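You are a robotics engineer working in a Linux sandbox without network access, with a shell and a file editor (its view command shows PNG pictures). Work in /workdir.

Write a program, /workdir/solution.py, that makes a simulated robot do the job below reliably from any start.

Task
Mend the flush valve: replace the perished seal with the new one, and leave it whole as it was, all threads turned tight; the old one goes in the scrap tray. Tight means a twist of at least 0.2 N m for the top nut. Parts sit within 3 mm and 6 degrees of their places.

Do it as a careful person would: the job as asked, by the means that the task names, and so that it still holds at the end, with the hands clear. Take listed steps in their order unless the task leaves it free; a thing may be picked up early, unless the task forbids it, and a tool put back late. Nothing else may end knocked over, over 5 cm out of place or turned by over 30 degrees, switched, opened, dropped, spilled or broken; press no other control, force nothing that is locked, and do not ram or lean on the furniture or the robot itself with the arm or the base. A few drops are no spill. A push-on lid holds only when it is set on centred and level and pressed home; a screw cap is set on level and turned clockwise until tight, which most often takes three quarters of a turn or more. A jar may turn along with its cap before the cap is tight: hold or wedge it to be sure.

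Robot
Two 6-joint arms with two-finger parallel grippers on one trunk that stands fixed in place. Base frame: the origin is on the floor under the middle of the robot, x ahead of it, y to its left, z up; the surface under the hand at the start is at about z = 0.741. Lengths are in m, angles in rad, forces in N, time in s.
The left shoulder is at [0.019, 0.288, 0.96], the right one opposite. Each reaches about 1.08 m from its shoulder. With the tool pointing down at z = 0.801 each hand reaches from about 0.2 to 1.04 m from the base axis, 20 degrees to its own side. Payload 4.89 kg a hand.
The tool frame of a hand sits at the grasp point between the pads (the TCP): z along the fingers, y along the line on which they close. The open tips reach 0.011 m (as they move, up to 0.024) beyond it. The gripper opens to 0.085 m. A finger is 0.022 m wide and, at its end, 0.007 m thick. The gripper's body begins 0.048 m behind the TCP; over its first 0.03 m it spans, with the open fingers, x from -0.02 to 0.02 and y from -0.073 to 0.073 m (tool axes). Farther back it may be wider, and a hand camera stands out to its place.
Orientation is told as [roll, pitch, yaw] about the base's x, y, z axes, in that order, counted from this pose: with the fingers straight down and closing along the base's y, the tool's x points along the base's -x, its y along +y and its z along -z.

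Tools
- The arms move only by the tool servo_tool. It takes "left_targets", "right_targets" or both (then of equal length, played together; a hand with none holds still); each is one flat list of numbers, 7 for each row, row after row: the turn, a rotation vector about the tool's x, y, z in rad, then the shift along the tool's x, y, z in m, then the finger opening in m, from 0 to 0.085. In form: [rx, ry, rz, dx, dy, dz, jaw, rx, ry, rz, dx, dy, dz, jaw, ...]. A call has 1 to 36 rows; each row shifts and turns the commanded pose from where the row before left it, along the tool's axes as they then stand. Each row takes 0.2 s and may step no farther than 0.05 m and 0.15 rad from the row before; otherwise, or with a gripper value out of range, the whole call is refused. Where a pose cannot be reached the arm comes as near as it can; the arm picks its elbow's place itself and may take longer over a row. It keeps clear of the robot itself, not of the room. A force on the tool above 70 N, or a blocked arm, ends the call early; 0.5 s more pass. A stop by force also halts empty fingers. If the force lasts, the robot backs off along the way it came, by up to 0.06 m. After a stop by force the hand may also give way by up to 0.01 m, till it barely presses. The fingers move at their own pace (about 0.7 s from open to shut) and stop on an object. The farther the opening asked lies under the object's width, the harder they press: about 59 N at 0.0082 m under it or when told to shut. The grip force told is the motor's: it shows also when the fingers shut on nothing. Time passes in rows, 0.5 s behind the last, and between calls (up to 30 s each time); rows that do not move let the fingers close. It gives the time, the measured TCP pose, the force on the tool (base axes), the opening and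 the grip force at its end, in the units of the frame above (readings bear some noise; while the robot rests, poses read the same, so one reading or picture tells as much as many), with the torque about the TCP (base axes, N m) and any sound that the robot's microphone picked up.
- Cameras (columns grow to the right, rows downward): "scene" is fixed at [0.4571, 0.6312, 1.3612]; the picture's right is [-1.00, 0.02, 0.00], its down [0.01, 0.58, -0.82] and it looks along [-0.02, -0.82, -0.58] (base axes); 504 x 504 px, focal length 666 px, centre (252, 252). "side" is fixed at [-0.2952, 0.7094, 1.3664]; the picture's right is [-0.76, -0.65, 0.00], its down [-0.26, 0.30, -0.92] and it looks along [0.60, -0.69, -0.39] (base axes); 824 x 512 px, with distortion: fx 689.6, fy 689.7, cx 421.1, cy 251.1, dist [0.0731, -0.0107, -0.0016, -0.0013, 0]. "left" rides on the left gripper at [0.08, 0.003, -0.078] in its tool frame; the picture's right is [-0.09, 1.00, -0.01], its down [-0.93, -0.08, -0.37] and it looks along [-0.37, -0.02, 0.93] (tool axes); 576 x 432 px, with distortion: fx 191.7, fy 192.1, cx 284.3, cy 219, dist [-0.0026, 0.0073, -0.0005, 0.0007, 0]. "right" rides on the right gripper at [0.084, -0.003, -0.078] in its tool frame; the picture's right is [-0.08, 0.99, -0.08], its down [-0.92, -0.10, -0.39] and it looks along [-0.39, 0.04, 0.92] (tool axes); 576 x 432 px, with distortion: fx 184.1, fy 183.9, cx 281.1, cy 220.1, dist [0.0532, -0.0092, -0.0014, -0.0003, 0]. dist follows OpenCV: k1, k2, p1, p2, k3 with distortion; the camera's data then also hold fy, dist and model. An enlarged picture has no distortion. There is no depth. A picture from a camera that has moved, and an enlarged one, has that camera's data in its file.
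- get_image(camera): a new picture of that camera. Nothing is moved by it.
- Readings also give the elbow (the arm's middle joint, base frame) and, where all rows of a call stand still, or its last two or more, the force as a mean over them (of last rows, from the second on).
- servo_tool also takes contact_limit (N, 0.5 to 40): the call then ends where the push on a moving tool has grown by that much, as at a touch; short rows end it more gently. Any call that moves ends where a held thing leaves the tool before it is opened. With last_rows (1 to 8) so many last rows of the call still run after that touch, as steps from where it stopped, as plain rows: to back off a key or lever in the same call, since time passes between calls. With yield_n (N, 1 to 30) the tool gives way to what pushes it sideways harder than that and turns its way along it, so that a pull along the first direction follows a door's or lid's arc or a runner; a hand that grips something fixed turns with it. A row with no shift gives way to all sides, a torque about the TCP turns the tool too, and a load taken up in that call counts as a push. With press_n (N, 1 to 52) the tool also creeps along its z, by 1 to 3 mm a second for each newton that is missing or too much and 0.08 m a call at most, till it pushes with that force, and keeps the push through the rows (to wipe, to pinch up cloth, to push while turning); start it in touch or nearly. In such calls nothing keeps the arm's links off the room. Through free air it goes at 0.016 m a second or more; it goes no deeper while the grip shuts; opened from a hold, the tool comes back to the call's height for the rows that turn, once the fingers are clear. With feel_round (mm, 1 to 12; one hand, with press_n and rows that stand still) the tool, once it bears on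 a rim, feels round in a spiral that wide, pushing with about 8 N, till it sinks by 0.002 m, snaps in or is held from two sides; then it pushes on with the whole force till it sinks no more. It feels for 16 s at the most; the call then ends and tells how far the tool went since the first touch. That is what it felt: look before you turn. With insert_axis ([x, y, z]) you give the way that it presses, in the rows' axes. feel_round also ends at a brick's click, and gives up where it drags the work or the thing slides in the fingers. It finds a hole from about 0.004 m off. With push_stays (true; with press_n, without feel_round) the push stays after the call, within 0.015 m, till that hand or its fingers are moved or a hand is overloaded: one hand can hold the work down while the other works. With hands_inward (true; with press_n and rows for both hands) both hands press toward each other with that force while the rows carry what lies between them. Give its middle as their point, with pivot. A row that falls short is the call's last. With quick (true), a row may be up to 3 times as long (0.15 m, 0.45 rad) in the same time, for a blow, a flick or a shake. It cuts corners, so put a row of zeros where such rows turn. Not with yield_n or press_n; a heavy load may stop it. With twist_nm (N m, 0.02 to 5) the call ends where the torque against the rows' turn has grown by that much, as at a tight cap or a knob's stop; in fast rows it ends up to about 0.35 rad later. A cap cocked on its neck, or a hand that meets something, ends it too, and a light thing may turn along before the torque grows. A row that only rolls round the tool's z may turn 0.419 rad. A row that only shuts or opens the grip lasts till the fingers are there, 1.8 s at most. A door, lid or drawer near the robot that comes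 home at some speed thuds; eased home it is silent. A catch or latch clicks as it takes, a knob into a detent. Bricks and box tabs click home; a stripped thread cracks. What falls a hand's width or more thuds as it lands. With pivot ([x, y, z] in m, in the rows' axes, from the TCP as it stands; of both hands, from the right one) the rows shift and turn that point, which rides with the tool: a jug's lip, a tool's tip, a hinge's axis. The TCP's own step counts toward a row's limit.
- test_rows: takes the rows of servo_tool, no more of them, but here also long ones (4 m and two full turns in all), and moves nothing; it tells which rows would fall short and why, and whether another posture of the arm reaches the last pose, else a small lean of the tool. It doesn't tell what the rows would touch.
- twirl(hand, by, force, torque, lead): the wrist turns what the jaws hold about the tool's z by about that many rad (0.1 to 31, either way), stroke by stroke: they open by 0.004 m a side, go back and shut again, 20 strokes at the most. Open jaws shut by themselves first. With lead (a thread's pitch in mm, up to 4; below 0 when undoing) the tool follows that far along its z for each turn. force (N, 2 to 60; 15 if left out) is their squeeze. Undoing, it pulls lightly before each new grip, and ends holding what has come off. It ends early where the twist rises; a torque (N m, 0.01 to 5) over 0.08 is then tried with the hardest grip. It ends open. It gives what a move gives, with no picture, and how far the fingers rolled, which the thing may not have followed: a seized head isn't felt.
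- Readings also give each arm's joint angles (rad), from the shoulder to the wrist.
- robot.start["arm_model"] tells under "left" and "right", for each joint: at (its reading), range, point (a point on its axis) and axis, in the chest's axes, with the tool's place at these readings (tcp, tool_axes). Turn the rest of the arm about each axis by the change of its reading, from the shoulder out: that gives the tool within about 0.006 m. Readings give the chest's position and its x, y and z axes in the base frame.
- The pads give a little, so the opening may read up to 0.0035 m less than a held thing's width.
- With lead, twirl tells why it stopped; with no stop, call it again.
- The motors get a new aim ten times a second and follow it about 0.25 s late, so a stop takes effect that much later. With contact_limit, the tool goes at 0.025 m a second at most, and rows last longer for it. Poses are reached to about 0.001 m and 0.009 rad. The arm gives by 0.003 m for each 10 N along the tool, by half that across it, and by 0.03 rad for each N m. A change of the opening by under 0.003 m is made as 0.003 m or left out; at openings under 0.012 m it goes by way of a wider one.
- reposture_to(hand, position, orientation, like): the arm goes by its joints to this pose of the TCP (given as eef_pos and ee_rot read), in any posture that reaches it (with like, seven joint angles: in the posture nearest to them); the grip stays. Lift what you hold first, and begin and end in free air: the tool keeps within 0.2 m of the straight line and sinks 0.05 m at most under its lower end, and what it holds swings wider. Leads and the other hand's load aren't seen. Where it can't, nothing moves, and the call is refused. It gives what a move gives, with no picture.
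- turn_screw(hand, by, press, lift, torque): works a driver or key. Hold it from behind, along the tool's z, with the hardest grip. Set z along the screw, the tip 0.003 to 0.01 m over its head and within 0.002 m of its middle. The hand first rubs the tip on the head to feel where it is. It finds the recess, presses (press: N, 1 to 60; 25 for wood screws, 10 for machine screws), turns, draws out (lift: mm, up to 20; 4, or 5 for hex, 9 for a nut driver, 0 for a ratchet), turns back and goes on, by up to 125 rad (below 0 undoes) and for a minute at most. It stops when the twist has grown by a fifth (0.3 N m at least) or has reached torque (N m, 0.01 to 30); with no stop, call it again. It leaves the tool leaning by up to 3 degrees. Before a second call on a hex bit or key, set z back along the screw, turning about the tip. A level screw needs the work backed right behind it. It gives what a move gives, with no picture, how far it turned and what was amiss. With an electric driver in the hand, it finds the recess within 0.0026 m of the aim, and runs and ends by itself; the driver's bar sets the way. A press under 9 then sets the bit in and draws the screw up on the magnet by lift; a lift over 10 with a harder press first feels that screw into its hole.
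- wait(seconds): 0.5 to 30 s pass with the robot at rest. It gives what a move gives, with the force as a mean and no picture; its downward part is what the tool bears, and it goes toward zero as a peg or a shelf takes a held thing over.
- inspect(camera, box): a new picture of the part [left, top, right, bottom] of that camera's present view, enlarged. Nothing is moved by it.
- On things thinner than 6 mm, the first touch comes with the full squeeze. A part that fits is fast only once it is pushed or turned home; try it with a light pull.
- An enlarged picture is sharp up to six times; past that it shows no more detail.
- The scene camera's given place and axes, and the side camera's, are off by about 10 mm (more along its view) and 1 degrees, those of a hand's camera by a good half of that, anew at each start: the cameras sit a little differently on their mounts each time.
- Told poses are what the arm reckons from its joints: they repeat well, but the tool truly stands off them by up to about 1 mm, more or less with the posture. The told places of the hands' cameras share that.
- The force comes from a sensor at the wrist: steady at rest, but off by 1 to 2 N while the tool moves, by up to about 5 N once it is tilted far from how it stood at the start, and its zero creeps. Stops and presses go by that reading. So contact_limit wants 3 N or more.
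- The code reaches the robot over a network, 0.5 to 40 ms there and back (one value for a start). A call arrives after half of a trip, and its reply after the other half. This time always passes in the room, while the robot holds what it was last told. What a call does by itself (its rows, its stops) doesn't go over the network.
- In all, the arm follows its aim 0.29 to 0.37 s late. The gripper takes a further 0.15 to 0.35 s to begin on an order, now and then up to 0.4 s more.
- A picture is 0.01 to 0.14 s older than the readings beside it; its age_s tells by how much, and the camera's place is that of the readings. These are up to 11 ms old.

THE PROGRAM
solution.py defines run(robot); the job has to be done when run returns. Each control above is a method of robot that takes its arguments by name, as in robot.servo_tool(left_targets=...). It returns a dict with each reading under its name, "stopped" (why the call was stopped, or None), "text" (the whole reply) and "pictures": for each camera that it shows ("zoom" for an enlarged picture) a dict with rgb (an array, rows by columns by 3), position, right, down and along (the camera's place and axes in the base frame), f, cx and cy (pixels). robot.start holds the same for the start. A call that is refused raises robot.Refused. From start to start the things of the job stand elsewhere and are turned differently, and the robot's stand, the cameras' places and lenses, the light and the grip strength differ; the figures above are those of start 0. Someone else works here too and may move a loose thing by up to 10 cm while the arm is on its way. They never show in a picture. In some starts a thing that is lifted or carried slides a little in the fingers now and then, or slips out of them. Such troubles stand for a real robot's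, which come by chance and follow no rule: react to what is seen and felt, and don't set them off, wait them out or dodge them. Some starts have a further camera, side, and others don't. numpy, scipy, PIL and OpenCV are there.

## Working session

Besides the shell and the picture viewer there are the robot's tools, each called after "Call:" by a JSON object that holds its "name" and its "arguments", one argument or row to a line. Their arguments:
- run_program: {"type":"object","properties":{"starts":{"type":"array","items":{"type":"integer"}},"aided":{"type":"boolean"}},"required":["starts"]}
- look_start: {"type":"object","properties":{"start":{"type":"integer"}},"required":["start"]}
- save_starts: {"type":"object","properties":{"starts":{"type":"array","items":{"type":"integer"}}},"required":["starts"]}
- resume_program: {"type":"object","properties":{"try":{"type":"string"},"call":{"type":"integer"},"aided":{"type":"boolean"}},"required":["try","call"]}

Start 0 reads:
clock: 0.0
left_eef_pos: [0.546, 0.127, 1.1305]
left_ee_rot: [0.0, 0.0, 0.0]
left_wrist_force: [-0.1, 0.2, 0.2]
left_wrist_torque: [-0.03, 0.0, 0.01]
left_finger_gap: 0.0851
left_finger_force: 0.1
left_joint angles: [0.304, 0.141, 0.0, 1.45, 1.592, 1.571, 0.304]
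left_elbow: [0.115, 0.3958, 1.3808]
right_eef_pos: [0.5559, -0.3, 1.0985]
right_ee_rot: [0.0, 0.0, 0.0]
right_wrist_force: [0.0, -0.1, 0.0]
right_wrist_torque: [0.01, 0.01, 0.01]
right_finger_gap: 0.0851
right_finger_force: 0.1
right_joint angles: [-0.028, 0.007, 0.0, 1.679, 1.684, 1.571, -0.028]
right_elbow: [0.0627, -0.4131, 1.385]
chest position: [0.0001, 0.0001, 0.96]
chest axes: [[1.0, 0.0004, 0.0], [-0.0004, 1.0, 0.0], [0.0, 0.0, 1.0]]
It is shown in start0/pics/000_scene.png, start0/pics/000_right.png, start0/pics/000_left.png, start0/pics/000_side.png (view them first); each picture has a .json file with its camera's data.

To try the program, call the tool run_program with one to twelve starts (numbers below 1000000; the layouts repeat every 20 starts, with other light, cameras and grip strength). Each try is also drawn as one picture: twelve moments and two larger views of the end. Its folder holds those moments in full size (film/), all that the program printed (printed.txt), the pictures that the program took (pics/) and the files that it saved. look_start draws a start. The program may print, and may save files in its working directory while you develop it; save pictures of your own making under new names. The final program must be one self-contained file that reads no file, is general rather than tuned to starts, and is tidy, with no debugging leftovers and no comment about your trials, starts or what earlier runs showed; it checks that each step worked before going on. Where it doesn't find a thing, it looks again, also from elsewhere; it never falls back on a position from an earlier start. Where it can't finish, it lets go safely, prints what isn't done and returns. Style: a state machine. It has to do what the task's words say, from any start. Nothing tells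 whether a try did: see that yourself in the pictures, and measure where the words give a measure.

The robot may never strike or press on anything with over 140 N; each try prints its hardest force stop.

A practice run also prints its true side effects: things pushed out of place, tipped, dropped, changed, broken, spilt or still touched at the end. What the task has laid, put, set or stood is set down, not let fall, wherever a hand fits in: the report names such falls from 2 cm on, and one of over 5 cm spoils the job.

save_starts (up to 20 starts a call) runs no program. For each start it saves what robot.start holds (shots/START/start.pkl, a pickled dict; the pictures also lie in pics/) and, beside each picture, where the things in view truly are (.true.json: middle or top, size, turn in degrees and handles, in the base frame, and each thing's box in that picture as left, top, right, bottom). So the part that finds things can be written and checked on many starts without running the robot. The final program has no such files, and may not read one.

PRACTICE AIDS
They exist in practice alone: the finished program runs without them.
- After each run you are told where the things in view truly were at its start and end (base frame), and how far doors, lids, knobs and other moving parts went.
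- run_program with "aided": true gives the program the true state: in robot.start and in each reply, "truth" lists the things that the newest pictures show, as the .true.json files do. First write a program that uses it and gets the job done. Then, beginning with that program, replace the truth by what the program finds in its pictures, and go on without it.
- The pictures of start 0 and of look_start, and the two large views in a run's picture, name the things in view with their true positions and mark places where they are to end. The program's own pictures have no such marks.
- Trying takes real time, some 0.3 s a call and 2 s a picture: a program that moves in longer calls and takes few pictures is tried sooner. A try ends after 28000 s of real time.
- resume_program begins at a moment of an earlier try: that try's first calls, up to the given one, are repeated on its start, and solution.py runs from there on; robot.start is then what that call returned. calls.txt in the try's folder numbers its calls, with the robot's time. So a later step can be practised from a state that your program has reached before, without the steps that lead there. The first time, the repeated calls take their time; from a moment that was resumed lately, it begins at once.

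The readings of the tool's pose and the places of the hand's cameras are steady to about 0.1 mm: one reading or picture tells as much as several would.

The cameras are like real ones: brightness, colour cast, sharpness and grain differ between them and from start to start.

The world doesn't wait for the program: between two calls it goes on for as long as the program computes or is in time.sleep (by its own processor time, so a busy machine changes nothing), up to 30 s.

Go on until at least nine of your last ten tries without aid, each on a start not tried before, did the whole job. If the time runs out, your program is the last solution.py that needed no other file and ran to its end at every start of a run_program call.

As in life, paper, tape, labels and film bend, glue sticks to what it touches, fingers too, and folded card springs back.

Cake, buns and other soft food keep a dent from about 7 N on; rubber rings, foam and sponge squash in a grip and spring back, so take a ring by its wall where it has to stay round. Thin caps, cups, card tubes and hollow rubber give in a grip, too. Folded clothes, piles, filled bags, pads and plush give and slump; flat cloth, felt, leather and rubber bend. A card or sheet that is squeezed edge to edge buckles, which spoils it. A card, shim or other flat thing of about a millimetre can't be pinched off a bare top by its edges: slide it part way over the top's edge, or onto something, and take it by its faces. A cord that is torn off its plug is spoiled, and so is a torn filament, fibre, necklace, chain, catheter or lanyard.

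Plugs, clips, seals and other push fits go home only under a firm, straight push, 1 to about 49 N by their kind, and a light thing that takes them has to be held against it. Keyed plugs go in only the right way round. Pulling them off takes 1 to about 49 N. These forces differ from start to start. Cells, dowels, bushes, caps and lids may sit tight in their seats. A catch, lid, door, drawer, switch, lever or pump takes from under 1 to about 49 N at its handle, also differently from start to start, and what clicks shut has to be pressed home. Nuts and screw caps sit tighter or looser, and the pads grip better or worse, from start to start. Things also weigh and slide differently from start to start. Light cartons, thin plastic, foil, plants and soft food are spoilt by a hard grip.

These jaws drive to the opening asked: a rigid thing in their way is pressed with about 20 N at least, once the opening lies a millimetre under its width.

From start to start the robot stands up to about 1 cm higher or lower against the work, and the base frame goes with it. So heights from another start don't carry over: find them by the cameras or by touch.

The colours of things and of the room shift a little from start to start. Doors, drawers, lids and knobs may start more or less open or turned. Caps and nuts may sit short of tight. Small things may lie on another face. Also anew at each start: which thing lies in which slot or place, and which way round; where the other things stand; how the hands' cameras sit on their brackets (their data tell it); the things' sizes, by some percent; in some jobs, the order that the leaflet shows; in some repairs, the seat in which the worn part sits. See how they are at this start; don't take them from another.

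```bash
cd /workdir; ls -laR . | head -60; for f in start0/pics/*.json; do echo $f; cat $f; echo; done
```

```text
.:
total 16
drwxr-xr-x  4 agent agent 4096 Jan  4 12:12 .
drwxr-xr-x 22 root  root  4096 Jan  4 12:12 ..
drwxr-xr-x  2 agent agent 4096 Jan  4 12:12 pics
drwxr-xr-x  3 agent agent 4096 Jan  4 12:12 start0

./pics:
total 8
drwxr-xr-x 2 agent agent 4096 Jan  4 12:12 .
drwxr-xr-x 4 agent agent 4096 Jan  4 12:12 ..

./start0:
total 12
drwxr-xr-x 3 agent agent 4096 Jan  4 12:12 .
drwxr-xr-x 4 agent agent 4096 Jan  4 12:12 ..
drwxr-xr-x 2 agent agent 4096 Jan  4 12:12 pics

./start0/pics:
total 1664
drwxr-xr-x 2 agent agent   4096 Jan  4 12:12 .
drwxr-xr-x 3 agent agent   4096 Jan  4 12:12 ..
-rw-r--r-- 1 agent agent    276 Jan  1  1970 000_left.json
-rw-r--r-- 1 agent agent 357831 Jan  1  1970 000_left.png
-rw-r--r-- 1 agent agent    278 Jan  1  1970 000_right.json
-rw-r--r-- 1 agent agent 329123 Jan  1  1970 000_right.png
-rw-r--r-- 1 agent agent    198 Jan  1  1970 000_scene.json
-rw-r--r-- 1 agent agent 405806 Jan  1  1970 000_scene.png
-rw-r--r-- 1 agent agent    279 Jan  1  1970 000_side.json
-rw-r--r-- 1 agent agent 574816 Jan  1  1970 000_side.png
start0/pics/000_left.json
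{"position": [0.466, 0.1295, 1.2078], "right": [0.088, 0.9961, 0.0078], "down": [0.9254, -0.0846, 0.3695], "along": [0.3687, -0.0253, -0.9292], "f": 191.7, "cx": 284.3, "cy": 219.0, "fy": 192.1, "dist": [-0.0026, 0.0073, -0.0005, 0.0007, 0], "model": "radial", "age_s": 0.034}
start0/pics/000_right.json
{"position": [0.4715, -0.3029, 1.1758], "right": [0.0751, 0.9943, 0.0758], "down": [0.9159, -0.0988, 0.389], "along": [0.3943, 0.0401, -0.9182], "f": 184.1, "cx": 281.1, "cy": 220.1, "fy": 183.9, "dist": [0.0532, -0.0092, -0.0014, -0.0003, 0], "model": "radial", "age_s": 0.043}
start0/pics/000_scene.json
{"position": [0.4571, 0.6312, 1.3612], "right": [-0.9998, 0.0223, 0.0], "down": [0.0128, 0.5752, -0.8179], "along": [-0.0183, -0.8177, -0.5753], "f": 665.5, "cx": 252.0, "cy": 252.0, "age_s": 0.034}
start0/pics/000_side.json
{"position": [-0.2952, 0.7094, 1.3664], "right": [-0.7561, -0.6545, 0.0], "down": [-0.2578, 0.2978, -0.9192], "along": [0.6016, -0.695, -0.3938], "f": 689.6, "cx": 421.1, "cy": 251.1, "fy": 689.7, "dist": [0.0731, -0.0107, -0.0016, -0.0013, 0], "model": "radial", "age_s": 0.053}
```

View /workdir/start0/pics/000_scene.png

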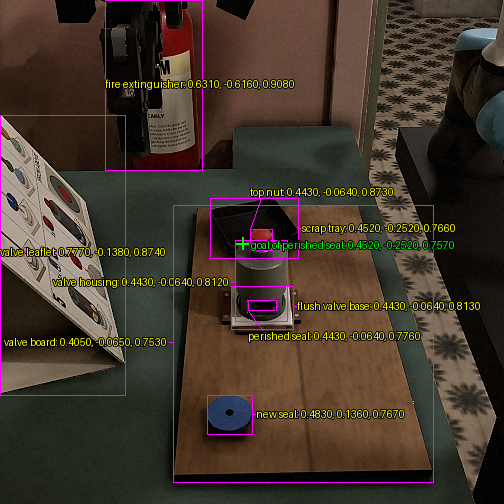

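View /workdir/start0/pics/000_right.png

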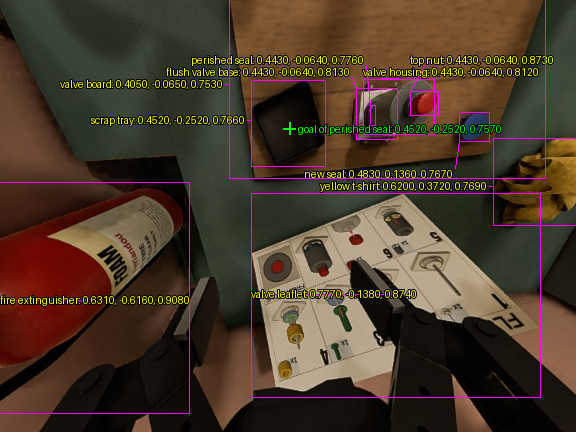

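View /workdir/start0/pics/000_left.png

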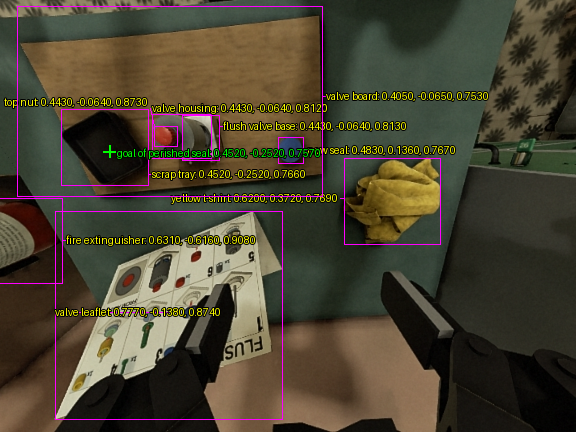

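View /workdir/start0/pics/000_side.png

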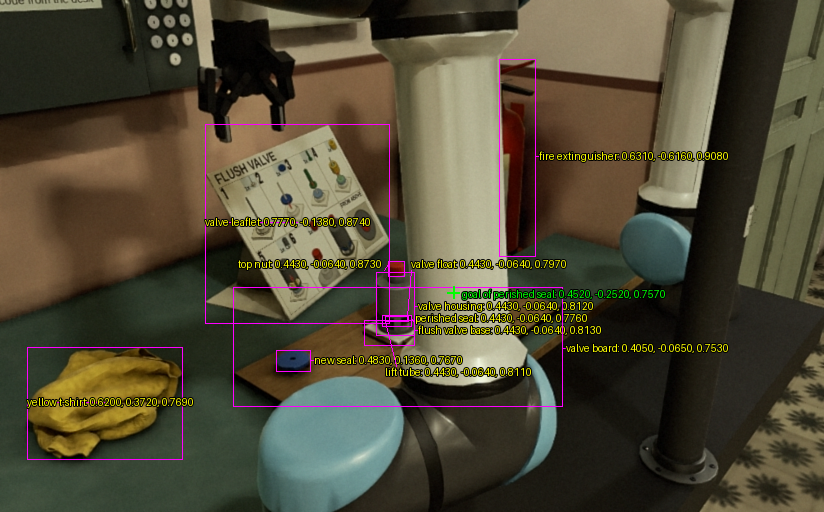

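Call:
{"name": "save_starts", "arguments": {
  "starts": [0,1,2,3,4,5,6,7,8,9,10,11,12,13,14,15,16,17,18,19]
}}

```text
shots/0: start.pkl, pics/000_scene.true.json, pics/000_right.true.json, pics/000_left.true.json, pics/000_side.true.json
shots/1: start.pkl, pics/000_scene.true.json, pics/000_right.true.json, pics/000_left.true.json, pics/000_side.true.json
shots/2: start.pkl, pics/000_scene.true.json, pics/000_right.true.json, pics/000_left.true.json, pics/000_side.true.json
shots/3: start.pkl, pics/000_scene.true.json, pics/000_right.true.json, pics/000_left.true.json, pics/000_side.true.json
shots/4: start.pkl, pics/000_scene.true.json, pics/000_right.true.json, pics/000_left.true.json, pics/000_side.true.json
shots/5: start.pkl, pics/000_scene.true.json, pics/000_right.true.json, pics/000_left.true.json, pics/000_side.true.json
shots/6: start.pkl, pics/000_scene.true.json, pics/000_right.true.json, pics/000_left.true.json, pics/000_side.true.json
shots/7: start.pkl, pics/000_scene.true.json, pics/000_right.true.json, pics/000_left.true.json, pics/000_side.true.json
shots/8: start.pkl, pics/000_scene.true.json, pics/000_right.true.json, pics/000_left.true.json, pics/000_side.true.json
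shots/9: start.pkl, pics/000_scene.true.json, pics/000_right.true.json, pics/000_left.true.json, pics/000_side.true.json
shots/10: start.pkl, pics/000_scene.true.json, pics/000_right.true.json, pics/000_left.true.json, pics/000_side.true.json
shots/11: start.pkl, pics/000_scene.true.json, pics/000_right.true.json, pics/000_left.true.json, pics/000_side.true.json
shots/12: start.pkl, pics/000_scene.true.json, pics/000_right.true.json, pics/000_left.true.json, pics/000_side.true.json
shots/13: start.pkl, pics/000_scene.true.json, pics/000_right.true.json, pics/000_left.true.json, pics/000_side.true.json
shots/14: start.pkl, pics/000_scene.true.json, pics/000_right.true.json, pics/000_left.true.json, pics/000_side.true.json
shots/15: start.pkl, pics/000_scene.true.json, pics/000_right.true.json, pics/000_left.true.json, pics/000_side.true.json
shots/16: start.pkl, pics/000_scene.true.json, pics/000_right.true.json, pics/000_left.true.json, pics/000_side.true.json
shots/17: start.pkl, pics/000_scene.true.json, pics/000_right.true.json, pics/000_left.true.json, pics/000_side.true.json
shots/18: start.pkl, pics/000_scene.true.json, pics/000_right.true.json, pics/000_left.true.json, pics/000_side.true.json
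shots/19: start.pkl, pics/000_scene.true.json, pics/000_right.true.json, pics/000_left.true.json, pics/000_side.true.json
```

```bash
cd /workdir; ls shots/0 shots/0/pics; python3 -c "
import json
for c in ['scene','side']:
    d=json.load(open('shots/0/pics/000_%s.true.json'%c))
    print(json.dumps(d)[:5000])
"
python3 -c "
import pickle
d=pickle.load(open('shots/0/start.pkl','rb'))
for k,v in d.items():
    if k=='pictures':
        for c,p in v.items(): print(c,{a:(b.shape if hasattr(b,'shape') and b.size>20 else b) for a,b in p.items()})
    else: print(k,repr(v))
"; nproc; free -g; python3 -c "import cv2,scipy,numpy,sys;print(cv2.__version__,scipy.__version__,numpy.__version__,sys.version)"; pip list 2>/dev/null
```

```text
shots/0:
pics
start.pkl

shots/0/pics:
000_left.json
000_left.png
000_left.true.json
000_right.json
000_right.png
000_right.true.json
000_scene.json
000_scene.png
000_scene.true.json
000_side.json
000_side.png
000_side.true.json
{"time_s": 0.0, "things": [{"name": "new seal", "centre": [0.483, 0.136, 0.767], "size": [0.052, 0.052, 0.006], "yaw": -55.0, "tilt": 0, "foot_top_z": [0.764, 0.77], "box": [207, 395, 252, 434]}, {"name": "lift tube", "centre": [0.443, -0.064, 0.811], "size": [0.041, 0.041, 0.064], "yaw": -89.0, "tilt": 0, "foot_top_z": [0.779, 0.843]}, {"name": "valve float", "centre": [0.443, -0.064, 0.797], "size": [0.047, 0.047, 0.028], "yaw": -89.0, "tilt": 0, "foot_top_z": [0.783, 0.811]}, {"name": "valve housing", "centre": [0.443, -0.064, 0.812], "size": [0.069, 0.069, 0.103], "yaw": -89.0, "tilt": 0, "foot_top_z": [0.761, 0.863], "box": [235, 240, 287, 321]}, {"name": "top nut", "centre": [0.443, -0.064, 0.873], "size": [0.028, 0.028, 0.017], "yaw": 70.0, "tilt": 0, "foot_top_z": [0.865, 0.882], "box": [250, 229, 272, 250]}, {"name":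 "perished seal", "centre": [0.443, -0.064, 0.776], "size": [0.052, 0.052, 0.006], "yaw": -89.0, "tilt": 0, "foot_top_z": [0.774, 0.779], "box": [248, 300, 276, 310]}, {"name": "scrap", "top": [0.452, -0.252, 0.757], "size": [0.11, 0.11], "yaw": -71.0}, {"name": "scrap tray", "centre": [0.452, -0.252, 0.766], "size": [0.117, 0.117, 0.025], "yaw": -71.0, "tilt": 0, "foot_top_z": [0.753, 0.778], "box": [210, 198, 298, 258]}, {"name": "valve leaflet", "centre": [0.777, -0.138, 0.874], "size": [0.42, 0.193, 0.265], "yaw": -72.0, "tilt": 0, "foot_top_z": [0.741, 1.006], "box": [0, 115, 125, 395]}, {"name": "fire extinguisher", "centre": [0.631, -0.616, 0.908], "size": [0.192, 0.16, 0.489], "yaw": -179.0, "tilt": 0, "foot_top_z": [0.664, 1.153], "handles": [[0.579, -0.609, 1.083]], "box": [105, 0, 202, 170]}, {"name": "flush valve base", "centre": [0.443, -0.064, 0.813], "size": [0.084, 0.084, 0.12], "yaw": -89.0, "tilt": 0, "foot_top_z": [0.753, 0.873], "box": [231, 286, 293, 329]}, {"name": "yellow t-shirt", "centre": [0.62, 0.372, 0.769], "corners": [[0.606, 0.261, 0.752], [0.738, 0.325, 0.748], [0.624, 0.472, 0.779], [0.528, 0.449, 0.754]], "top_z": 0.814, "own_corners": [[0.557, 0.389, 0.743], [0.587, 0.302, 0.743], [0.618, 0.276, 0.742], [0.575, 0.454, 0.742]], "lies_open": 0.2, "neck": [0.72, 0.352, 0.743]}, {"name": "valve board", "centre": [0.405, -0.065, 0.753], "size": [0.542, 0.28, 0.023], "yaw": -89.0, "tilt": 0, "foot_top_z": [0.741, 0.764], "box": [173, 205, 433, 482]}]}
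{"time_s": 0.0, "things": [{"name": "new seal", "centre": [0.483, 0.136, 0.767], "size": [0.052, 0.052, 0.006], "yaw": -55.0, "tilt": 0, "foot_top_z": [0.764, 0.77], "box": [276, 350, 310, 371]}, {"name": "lift tube", "centre": [0.443, -0.064, 0.811], "size": [0.041, 0.041, 0.064], "yaw": -89.0, "tilt": 0, "foot_top_z": [0.779, 0.843], "box": [385, 316, 408, 321]}, {"name": "valve float", "centre": [0.443, -0.064, 0.797], "size": [0.047, 0.047, 0.028], "yaw": -89.0, "tilt": 0, "foot_top_z": [0.783, 0.811], "box": [385, 316, 407, 320]}, {"name": "valve housing", "centre": [0.443, -0.064, 0.812], "size": [0.069, 0.069, 0.103], "yaw": -89.0, "tilt": 0, "foot_top_z": [0.761, 0.863], "box": [376, 272, 414, 335]}, {"name": "top nut", "centre": [0.443, -0.064, 0.873], "size": [0.028, 0.028, 0.017], "yaw": 70.0, "tilt": 0, "foot_top_z": [0.865, 0.882], "box": [388, 261, 404, 276]}, {"name": "perished seal", "centre": [0.443, -0.064, 0.776], "size": [0.052, 0.052, 0.006], "yaw": -89.0, "tilt": 0, "foot_top_z": [0.774, 0.779], "box": [382, 315, 411, 326]}, {"name": "scrap", "top": [0.452, -0.252, 0.757], "size": [0.11, 0.11], "yaw": -71.0}, {"name": "scrap tray", "centre": [0.452, -0.252, 0.766], "size": [0.117, 0.117, 0.025], "yaw": -71.0, "tilt": 0, "foot_top_z": [0.753, 0.778]}, {"name": "valve leaflet", "centre": [0.777, -0.138, 0.874], "size": [0.42, 0.193, 0.265], "yaw": -72.0, "tilt": 0, "foot_top_z": [0.741, 1.006], "box": [205, 124, 389, 323]}, {"name": "fire extinguisher", "centre": [0.631, -0.616, 0.908], "size": [0.192, 0.16, 0.489], "yaw": -179.0, "tilt": 0, "foot_top_z": [0.664, 1.153], "handles": [[0.579, -0.609, 1.083]], "box": [499, 59, 535, 256]}, {"name": "flush valve base", "centre": [0.443, -0.064, 0.813], "size": [0.084, 0.084, 0.12], "yaw": -89.0, "tilt": 0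, "foot_top_z": [0.753, 0.873], "box": [364, 320, 414, 345]}, {"name": "yellow t-shirt", "centre": [0.62, 0.372, 0.769], "corners": [[0.606, 0.261, 0.752], [0.738, 0.325, 0.748], [0.624, 0.472, 0.779], [0.528, 0.449, 0.754]], "top_z": 0.814, "own_corners": [[0.557, 0.389, 0.743], [0.587, 0.302, 0.743], [0.618, 0.276, 0.742], [0.575, 0.454, 0.742]], "lies_open": 0.2, "neck": [0.72, 0.352, 0.743], "box": [27, 347, 182, 459]}, {"name": "valve board", "centre": [0.405, -0.065, 0.753], "size": [0.542, 0.28, 0.023], "yaw": -89.0, "tilt": 0, "foot_top_z": [0.741, 0.764], "box": [233, 287, 562, 406]}]}
stopped None
text 'clock: 0.0\nleft_eef_pos: [0.546, 0.127, 1.1305]\nleft_ee_rot: [0.0, 0.0, 0.0]\nleft_wrist_force: [-0.1, 0.2, 0.2]\nleft_wrist_torque: [-0.03, 0.0, 0.01]\nleft_finger_gap: 0.0851\nleft_finger_force: 0.1\nleft_joint angles: [0.304, 0.141, 0.0, 1.45, 1.592, 1.571, 0.304]\nleft_elbow: [0.115, 0.3958, 1.3808]\nright_eef_pos: [0.5559, -0.3, 1.0985]\nright_ee_rot: [0.0, 0.0, 0.0]\nright_wrist_force: [0.0, -0.1, 0.0]\nright_wrist_torque: [0.01, 0.01, 0.01]\nright_finger_gap: 0.0851\nright_finger_force: 0.1\nright_joint angles: [-0.028, 0.007, 0.0, 1.679, 1.684, 1.571, -0.028]\nright_elbow: [0.0627, -0.4131, 1.385]\nchest position: [0.0001, 0.0001, 0.96]\nchest axes: [[1.0, 0.0004, 0.0], [-0.0004, 1.0, 0.0], [0.0, 0.0, 1.0]]'
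clock 0.0
left_eef_pos [0.546, 0.127, 1.1305]
left_ee_rot [0.0, 0.0, 0.0]
left_wrist_force [-0.1, 0.2, 0.2]
left_wrist_torque [-0.03, 0.0, 0.01]
left_finger_gap 0.0851
left_finger_force 0.1
left_joint angles [0.304, 0.141, 0.0, 1.45, 1.592, 1.571, 0.304]
left_elbow [0.115, 0.3958, 1.3808]
right_eef_pos [0.5559, -0.3, 1.0985]
right_ee_rot [0.0, 0.0, 0.0]
right_wrist_force [0.0, -0.1, 0.0]
right_wrist_torque [0.01, 0.01, 0.01]
right_finger_gap 0.0851
right_finger_force 0.1
right_joint angles [-0.028, 0.007, 0.0, 1.679, 1.684, 1.571, -0.028]
right_elbow [0.0627, -0.4131, 1.385]
chest position [0.0001, 0.0001, 0.96]
chest axes [[1.0, 0.0004, 0.0], [-0.0004, 1.0, 0.0], [0.0, 0.0, 1.0]]
scene {'position': array([0.4571, 0.6312, 1.3612]), 'right': array([-0.9998,  0.0223,  0.    ]), 'down': array([ 0.0128,  0.5752, -0.8179]), 'along': array([-0.0183, -0.8177, -0.5753]), 'f': 665.5, 'cx': 252.0, 'cy': 252.0, 'age_s': 0.034, 'rgb': (504, 504, 3)}
right {'position': array([ 0.4715, -0.3029,  1.1758]), 'right': array([0.0751, 0.9943, 0.0758]), 'down': array([ 0.9159, -0.0988,  0.389 ]), 'along': array([ 0.3943,  0.0401, -0.9182]), 'f': 184.1, 'cx': 281.1, 'cy': 220.1, 'fy': 183.9, 'dist': array([ 0.0532, -0.0092, -0.0014, -0.0003,  0.    ]), 'model': 'radial', 'age_s': 0.043, 'rgb': (432, 576, 3)}
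left {'position': array([0.466 , 0.1295, 1.2078]), 'right': array([0.088 , 0.9961, 0.0078]), 'down': array([ 0.9254, -0.0846,  0.3695]), 'along': array([ 0.3687, -0.0253, -0.9292]), 'f': 191.7, 'cx': 284.3, 'cy': 219.0, 'fy': 192.1, 'dist': array([-0.0026,  0.0073, -0.0005,  0.0007,  0.    ]), 'model': 'radial', 'age_s': 0.034, 'rgb': (432, 576, 3)}
side {'position': array([-0.2952,  0.7094,  1.3664]), 'right': array([-0.7561, -0.6545,  0.    ]), 'down': array([-0.2578,  0.2978, -0.9192]), 'along': array([ 0.6016, -0.695 , -0.3938]), 'f': 689.6, 'cx': 421.1, 'cy': 251.1, 'fy': 689.7, 'dist': array([ 0.0731, -0.0107, -0.0016, -0.0013,  0.    ]), 'model': 'radial', 'age_s': 0.053, 'rgb': (512, 824, 3)}
arm_model {'left': {'at': [0.30386, 0.1405, 0.00017, 1.45107, 1.59191, 1.5701, 0.30421], 'range': [[-2.96706, 2.96706], [-1.65806, 1.95477], [0.0, 0.0], [0.03491, 2.86234], [-1.15192, 4.76475], [-2.96706, 2.96706], [-3.05433, 3.05433]], 'point': [[0.06, 0.42, 0.0], [0.0187, 0.2883, 0.0], [0.0187, 0.2883, 0.0], [0.1147, 0.3955, 0.4208], [0.4887, 0.2782, 0.4126], [0.4507, 0.1571, 0.4126], [0.5461, 0.1271, 0.3126]], 'axis': [[0.0, 0.0, -1.0], [0.2992, 0.9542, 0.0], [0.0, 0.0, 0.0], [0.2992, 0.9542, 0.0], [-0.2992, -0.9542, 0.0], [0.9542, -0.2992, 0.0003], [0.0, 0.0008, 1.0]], 'slides': [False, False, False, False, False, False, False], 'tcp': [0.5461, 0.1269, 0.1706], 'tool_axes': [[-1.0, -0.0004, 0.0], [-0.0004, 1.0, -0.0008], [0.0, -0.0008, -1.0]]}, 'right': {'at': [-0.02845, 0.00611, 0.0, 1.67848, 1.68459, 1.57149, -0.02793], 'range': [[-2.96706, 2.96706], [-1.65806, 1.95477], [0.0, 0.0], [0.03491, 2.86234], [-1.15192, 4.76475], [-2.96706, 2.96706], [-3.05433, 3.05433]], 'point': [[0.06, -0.42, 0.0], [0.0639, -0.2821, 0.0], [0.0639, -0.2821, 0.0], [0.0628, -0.4131, 0.425], [0.4521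, -0.4241, 0.3805], [0.4557, -0.2972, 0.3805], [0.5557, -0.3001, 0.2805]], 'axis': [[0.0, 0.0, 1.0], [0.0284, 0.9996, 0.0], [0.0, 0.0, 0.0], [0.0284, 0.9996, 0.0], [-0.0284, -0.9996, 0.0], [-0.9996, 0.0284, 0.0], [0.0, -0.0007, -1.0]], 'slides': [False, False, False, False, False, False, False], 'tcp': [0.5557, -0.3002, 0.1384], 'tool_axes': [[-1.0, 0.0005, 0.0], [0.0005, 1.0, -0.0007], [0.0, -0.0007, -1.0]]}}
2
               total        used        free      shared  buff/cache   available
Mem:               3           0           3           0           0           3
Swap:              0           0           0
4.12.0 1.16.1 2.3.5 3.13.15 (main, Aug  5 2026, 12:25:43) [GCC 15.3.0]
```

```bash
cd /workdir; cat > tr.py <<'E'
import json,glob,pickle
def truth(s):
    out={}
    for f in glob.glob('shots/%d/pics/*.true.json'%s):
        for t in json.load(open(f))['things']:
            out.setdefault(t['name'],t)
    return out
if __name__=='__main__':
  for s in range(20):
    T=truth(s); d=pickle.load(open('shots/%d/start.pkl'%s,'rb'))
    print('---',s,list(d['pictures']),d['left_eef_pos'],d['right_eef_pos'], d['pictures']['scene']['position'])
    for n in ['valve board','flush valve base','valve housing','top nut','lift tube','valve float','perished seal','new seal','scrap tray','valve leaflet']:
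        t=T.get(n)
        if t: print('  ',n[-7:],t['centre'],t['size'],t['yaw'],t['foot_top_z'])
    print('   others',[ (n,T[n].get('centre')) for n in T if n not in ['valve board','flush valve base','valve housing','top nut','lift tube','valve float','perished seal','new seal','scrap tray','valve leaflet','scrap']])
E
python3 tr.py | head -150 | tr -d ' ' 
```

```text
---0['scene','right','left','side'][0.546,0.127,1.1305][0.5559,-0.3,1.0985][0.45710.63121.3612]
eboard[0.405,-0.065,0.753][0.542,0.28,0.023]-89.0[0.741,0.764]
vebase[0.443,-0.064,0.813][0.084,0.084,0.12]-89.0[0.753,0.873]
housing[0.443,-0.064,0.812][0.069,0.069,0.103]-89.0[0.761,0.863]
topnut[0.443,-0.064,0.873][0.028,0.028,0.017]70.0[0.865,0.882]
fttube[0.443,-0.064,0.811][0.041,0.041,0.064]-89.0[0.779,0.843]
efloat[0.443,-0.064,0.797][0.047,0.047,0.028]-89.0[0.783,0.811]
edseal[0.443,-0.064,0.776][0.052,0.052,0.006]-89.0[0.774,0.779]
ewseal[0.483,0.136,0.767][0.052,0.052,0.006]-55.0[0.764,0.77]
aptray[0.452,-0.252,0.766][0.117,0.117,0.025]-71.0[0.753,0.778]
leaflet[0.777,-0.138,0.874][0.42,0.193,0.265]-72.0[0.741,1.006]
others[('fireextinguisher',[0.631,-0.616,0.908]),('yellowt-shirt',[0.62,0.372,0.769])]
---1['scene','right','left','side'][0.4997,0.2533,1.0683][0.5789,-0.2971,1.0799][0.2005-1.03741.1595]
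housing[0.824,-0.005,0.816][0.072,0.072,0.107]-89.0[0.762,0.869]
topnut[0.824,-0.005,0.878][0.029,0.029,0.017]-89.0[0.869,0.886]
fttube[0.824,-0.005,0.815][0.043,0.043,0.066]-89.0[0.782,0.848]
efloat[0.824,-0.005,0.8][0.049,0.049,0.029]-89.0[0.786,0.815]
edseal[0.824,-0.005,0.779][0.054,0.054,0.006]-89.0[0.776,0.782]
ewseal[0.866,0.204,0.769][0.054,0.054,0.006]-85.0[0.766,0.772]
aptray[0.865,-0.2,0.766][0.104,0.104,0.024]33.0[0.755,0.778]
others[]
---2['scene','right','left','side'][0.6023,0.2221,1.0872][0.5021,-0.2483,1.1407][-0.1424-0.8321.3824]
eboard[0.491,0.012,0.75][0.579,0.3,0.025]-87.0[0.737,0.762]
vebase[0.53,0.014,0.814][0.09,0.09,0.128]-87.0[0.75,0.878]
housing[0.53,0.014,0.813][0.074,0.074,0.11]-87.0[0.758,0.868]
topnut[0.53,0.014,0.877][0.03,0.03,0.018]-4.0[0.868,0.886]
fttube[0.53,0.014,0.812][0.044,0.044,0.068]-87.0[0.778,0.846]
efloat[0.53,0.014,0.797][0.05,0.05,0.03]-87.0[0.782,0.812]
edseal[0.53,0.014,0.775][0.056,0.056,0.006]-87.0[0.772,0.778]
ewseal[0.561,0.224,0.765][0.056,0.056,0.006]-101.0[0.762,0.768]
aptray[0.568,-0.19,0.762][0.113,0.113,0.024]175.0[0.75,0.774]
leaflet[0.77,0.024,0.87][0.42,0.193,0.265]-92.0[0.737,1.003]
others[('yellowt-shirt',[0.689,0.457,0.765])]
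---3['scene','right','left','side'][0.6178,0.3022,1.1403][0.5408,-0.1482,1.1081][0.16430.75551.1302]
eboard[0.471,0.06,0.756][0.577,0.299,0.025]-93.0[0.744,0.769]
vebase[0.511,0.058,0.82][0.09,0.09,0.127]-93.0[0.757,0.884]
housing[0.511,0.058,0.819][0.074,0.074,0.109]-93.0[0.765,0.874]
topnut[0.511,0.058,0.884][0.03,0.03,0.018]138.0[0.875,0.893]
fttube[0.511,0.058,0.818][0.044,0.044,0.068]-93.0[0.785,0.852]
efloat[0.511,0.058,0.804][0.05,0.05,0.03]-93.0[0.789,0.818]
edseal[0.511,0.058,0.782][0.056,0.056,0.006]-93.0[0.779,0.785]
ewseal[0.567,0.261,0.772][0.056,0.056,0.006]-93.0[0.769,0.775]
aptray[0.524,-0.154,0.769][0.117,0.117,0.024]88.0[0.757,0.781]
leaflet[0.749,0.045,0.876][0.42,0.193,0.265]-90.0[0.744,1.009]
others[('yellowt-shirt',[0.712,0.483,0.772])]
---4['scene','right','left','side'][0.5084,0.2362,1.1184][0.5187,-0.2116,1.0647][-0.11480.91361.1896]
eboard[0.455,-0.016,0.743][0.578,0.299,0.025]-81.0[0.73,0.755]
vebase[0.494,-0.009,0.807][0.09,0.09,0.128]-81.0[0.743,0.871]
housing[0.494,-0.009,0.806][0.074,0.074,0.109]-81.0[0.751,0.861]
topnut[0.494,-0.009,0.872][0.03,0.03,0.018]143.0[0.863,0.881]
fttube[0.494,-0.009,0.805][0.044,0.044,0.068]-81.0[0.771,0.839]
efloat[0.494,-0.009,0.79][0.05,0.05,0.03]-81.0[0.775,0.805]
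edseal[0.494,-0.009,0.768][0.056,0.056,0.006]-81.0[0.765,0.771]
ewseal[0.509,0.206,0.758][0.056,0.056,0.006]-109.0[0.755,0.761]
aptray[0.54,-0.206,0.756][0.102,0.102,0.025]-145.0[0.743,0.768]
leaflet[0.777,0.033,0.863][0.42,0.193,0.265]-96.0[0.73,0.996]
others[('yellowt-shirt',[0.6,0.449,0.758])]
---5['scene','right','left','side'][0.5477,0.12,1.0697][0.6363,-0.3546,1.0444][0.20840.63151.0829]
eboard[0.43,-0.084,0.744][0.541,0.28,0.023]-97.0[0.732,0.755]
vebase[0.466,-0.089,0.804][0.084,0.084,0.119]-97.0[0.744,0.863]
housing[0.466,-0.089,0.803][0.069,0.069,0.102]-97.0[0.751,0.854]
topnut[0.466,-0.089,0.862][0.028,0.028,0.017]-97.0[0.854,0.871]
fttube[0.466,-0.089,0.802][0.041,0.041,0.063]-97.0[0.77,0.833]
efloat[0.466,-0.089,0.788][0.047,0.047,0.028]-97.0[0.774,0.802]
edseal[0.466,-0.089,0.767][0.052,0.052,0.006]-97.0[0.765,0.77]
ewseal[0.537,0.101,0.758][0.052,0.052,0.006]-72.0[0.755,0.761]
aptray[0.454,-0.3,0.757][0.105,0.105,0.025]163.0[0.744,0.769]
leaflet[0.728,-0.032,0.865][0.42,0.193,0.265]-99.0[0.732,0.997]
others[('fireextinguisher',[0.577,-0.665,0.897]),('yellowt-shirt',[0.702,0.319,0.76])]
---6['scene','right','left','side'][0.6304,0.2549,1.0529][0.5976,-0.3689,1.1037][0.37860.72371.2234]
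eboard[0.531,-0.033,0.758][0.548,0.283,0.024]-104.0[0.747,0.77]
vebase[0.567,-0.042,0.819][0.085,0.085,0.121]-104.0[0.759,0.88]
housing[0.567,-0.042,0.818][0.07,0.07,0.104]-104.0[0.766,0.87]
topnut[0.567,-0.042,0.88][0.028,0.028,0.017]67.0[0.872,0.889]
fttube[0.567,-0.042,0.817][0.042,0.042,0.064]-104.0[0.785,0.85]
efloat[0.567,-0.042,0.803][0.047,0.047,0.028]-104.0[0.789,0.817]
edseal[0.567,-0.042,0.782][0.053,0.053,0.006]-104.0[0.78,0.785]
ewseal[0.656,0.143,0.773][0.053,0.053,0.006]-99.0[0.77,0.776]
aptray[0.544,-0.238,0.771][0.104,0.104,0.025]14.0[0.759,0.784]
leaflet[0.82,-0.028,0.879][0.42,0.193,0.265]-105.0[0.747,1.012]
others[('fireextinguisher',[0.607,-0.623,0.914]),('yellowt-shirt',[0.851,0.334,0.774])]
---7['scene','right','left','side'][0.566,0.2007,1.0422][0.5123,-0.2269,1.0532][-0.10150.83991.1281]
eboard[0.592,0.008,0.745][0.577,0.298,0.025]-97.0[0.733,0.758]
vebase[0.632,0.003,0.809][0.089,0.089,0.127]-97.0[0.746,0.873]
housing[0.632,0.003,0.808][0.074,0.074,0.109]-97.0[0.754,0.863]
topnut[0.632,0.003,0.872][0.03,0.03,0.018]-97.0[0.863,0.881]
fttube[0.632,0.003,0.807][0.044,0.044,0.068]-97.0[0.773,0.841]
efloat[0.632,0.003,0.792][0.05,0.05,0.03]-97.0[0.777,0.807]
edseal[0.632,0.003,0.77][0.056,0.056,0.006]-97.0[0.767,0.773]
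ewseal[0.699,0.208,0.761][0.056,0.056,0.006]83.0[0.758,0.764]
aptray[0.641,-0.213,0.759][0.105,0.105,0.026]-64.0[0.746,0.772]
others[]
---8['scene','right','left','side'][0.5497,0.1084,1.1031][0.5732,-0.3297,1.1097][0.28250.81071.6097]
eboard[0.388,-0.083,0.756][0.537,0.278,0.023]-92.0[0.745,0.768]
vebase[0.425,-0.084,0.816][0.083,0.083,0.119]-92.0[0.757,0.875]
housing[0.425,-0.084,0.815][0.069,0.069,0.102]-92.0[0.764,0.866]
topnut[0.425,-0.084,0.874][0.028,0.028,0.017]-92.0[0.866,0.883]
fttube[0.425,-0.084,0.814][0.041,0.041,0.063]-92.0[0.783,0.846]
efloat[0.425,-0.084,0.8][0.046,0.046,0.028]-92.0[0.786,0.814]
edseal[0.425,-0.084,0.78][0.052,0.052,0.006]-92.0[0.777,0.783]
ewseal[0.477,0.111,0.771][0.052,0.052,0.006]-99.0[0.768,0.773]
aptray[0.455,-0.283,0.769][0.11,0.11,0.026]2.0[0.757,0.782]
leaflet[0.738,-0.217,0.877][0.42,0.193,0.265]-102.0[0.745,1.01]
others[('fireextinguisher',[0.586,-0.646,0.911]),('yellowt-shirt',[0.625,0.342,0.772])]
---9['scene','right','left','side'][0.471,0.0526,1.1114][0.6425,-0.4664,1.135][0.08430.911.2603]
eboard[0.483,-0.114,0.756][0.576,0.298,0.025]-99.0[0.743,0.768]
vebase[0.522,-0.121,0.82][0.089,0.089,0.127]-99.0[0.756,0.883]
housing[0.522,-0.121,0.819][0.074,0.074,0.109]-99.0[0.764,0.873]
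topnut[0.522,-0.121,0.882][0.03,0.03,0.018]-99.0[0.873,0.891]
fttube[0.522,-0.121,0.818][0.044,0.044,0.068]-99.0[0.784,0.851]
efloat[0.522,-0.121,0.803][0.05,0.05,0.03]-99.0[0.788,0.818]
edseal[0.522,-0.121,0.781][0.056,0.056,0.006]-99.0[0.778,0.784]
ewseal[0.6,0.073,0.771][0.056,0.056,0.006]82.0[0.768,0.774]
aptray[0.509,-0.349,0.769][0.111,0.111,0.026]1.0[0.756,0.782]
leaflet[0.758,-0.263,0.876][0.42,0.193,0.265]-105.0[0.743,1.009]
others[('fireextinguisher',[0.607,-0.699,0.909])]
---10['scene','right','left','side'][0.5344,0.1706,1.0981][0.6678,-0.3179,1.0467][0.10130.39421.1738]
eboard[0.717,-0.026,0.746][0.545,0.282,0.023]-60.0[0.735,0.758]
vebase[0.749,-0.007,0.807][0.085,0.085,0.12]-60.0[0.747,0.867]
housing[0.749,-0.007,0.806][0.07,0.07,0.103]-60.0[0.754,0.858]
topnut[0.749,-0.007,0.868][0.028,0.028,0.017]71.0[0.859,0.876]
fttube[0.749,-0.007,0.805][0.041,0.041,0.064]-60.0[0.773,0.837]
efloat[0.749,-0.007,0.791][0.047,0.047,0.028]-60.0[0.777,0.805]
edseal[0.749,-0.007,0.77][0.053,0.053,0.006]-60.0[0.768,0.773]
ewseal[0.687,0.181,0.761][0.053,0.053,0.006]-55.0[0.758,0.764]
aptray[0.863,-0.171,0.76][0.109,0.109,0.027]124.0[0.747,0.774]
others[]
---11['scene','right','left','side'][0.5344,0.1692,1.083][0.4994,-0.254,1.1531][0.20890.59841.1873]
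eboard[0.442,-0.072,0.756][0.57,0.295,0.025]-96.0[0.744,0.768]
vebase[0.481,-0.076,0.82][0.088,0.088,0.126]-96.0[0.757,0.882]
housing[0.481,-0.076,0.818][0.073,0.073,0.108]-96.0[0.765,0.872]
topnut[0.481,-0.076,0.883][0.029,0.029,0.018]172.0[0.875,0.892]
fttube[0.481,-0.076,0.818][0.043,0.043,0.067]-96.0[0.784,0.851]
efloat[0.481,-0.076,0.803][0.049,0.049,0.029]-96.0[0.788,0.818]
edseal[0.481,-0.076,0.781][0.055,0.055,0.006]-96.0[0.778,0.784]
ewseal[0.549,0.123,0.771][0.055,0.055,0.006]-90.0[0.768,0.774]
aptray[0.479,-0.291,0.769][0.108,0.108,0.025]103.0[0.757,0.781]
others[('yellowt-shirt',[0.709,0.335,0.772])]
---12['scene','right','left','side'][0.6595,0.363,1.0894][0.5371,-0.1604,1.1183][0.3640.6871.2136]
housing[0.849,0.028,0.803][0.069,0.069,0.103]-98.0[0.752,0.855]
topnut[0.849,0.028,0.864][0.028,0.028,0.017]-11.0[0.856,0.873]
fttube[0.849,0.028,0.802][0.041,0.041,0.063]-98.0[0.771,0.834]
efloat[0.849,0.028,0.788][0.047,0.047,0.028]-98.0[0.774,0.802]
edseal[0.849,0.028,0.768][0.052,0.052,0.006]-98.0[0.765,0.771]
ewseal[0.914,0.219,0.759][0.052,0.052,0.006]81.0[0.756,0.761]
others[]
---13['scene','right','left','side'][0.6512,0.3229,1.1047][0.5738,-0.1981,1.0552][0.06060.50591.0749]
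eboard[0.671,-0.015,0.745][0.559,0.289,0.024]-75.0[0.733,0.757]
vebase[0.708,-0.006,0.808][0.087,0.087,0.123]-75.0[0.746,0.869]
housing[0.708,-0.006,0.807][0.071,0.071,0.106]-75.0[0.754,0.859]Exception ignored on flushing sys.stdout:
BrokenPipeError: [Errno 32] Broken pipe
```

```bash
cd /workdir; cat > mont.py <<'E'
import pickle,numpy as np,cv2,sys
def mont(ims,n,out,sc=1):
    ims=[cv2.resize(i,None,fx=sc,fy=sc,interpolation=cv2.INTER_AREA if sc<1 else cv2.INTER_CUBIC) for i in ims]
    h=max(i.shape[0] for i in ims); w=max(i.shape[1] for i in ims)
    r=(len(ims)+n-1)//n
    M=np.zeros((r*h,n*w,3),np.uint8)
    for k,i in enumerate(ims):
        M[k//n*h:k//n*h+i.shape[0],k%n*w:k%n*w+i.shape[1]]=i
    cv2.imwrite(out,M[...,::-1])
if __name__=='__main__':
    D=[pickle.load(open('shots/%d/start.pkl'%s,'rb')) for s in range(20)]
    mont([d['pictures']['scene']['rgb'] for d in D],5,'pics/m_scene.png',0.7)
E
python3 mont.py
```

```text
(no output)
```

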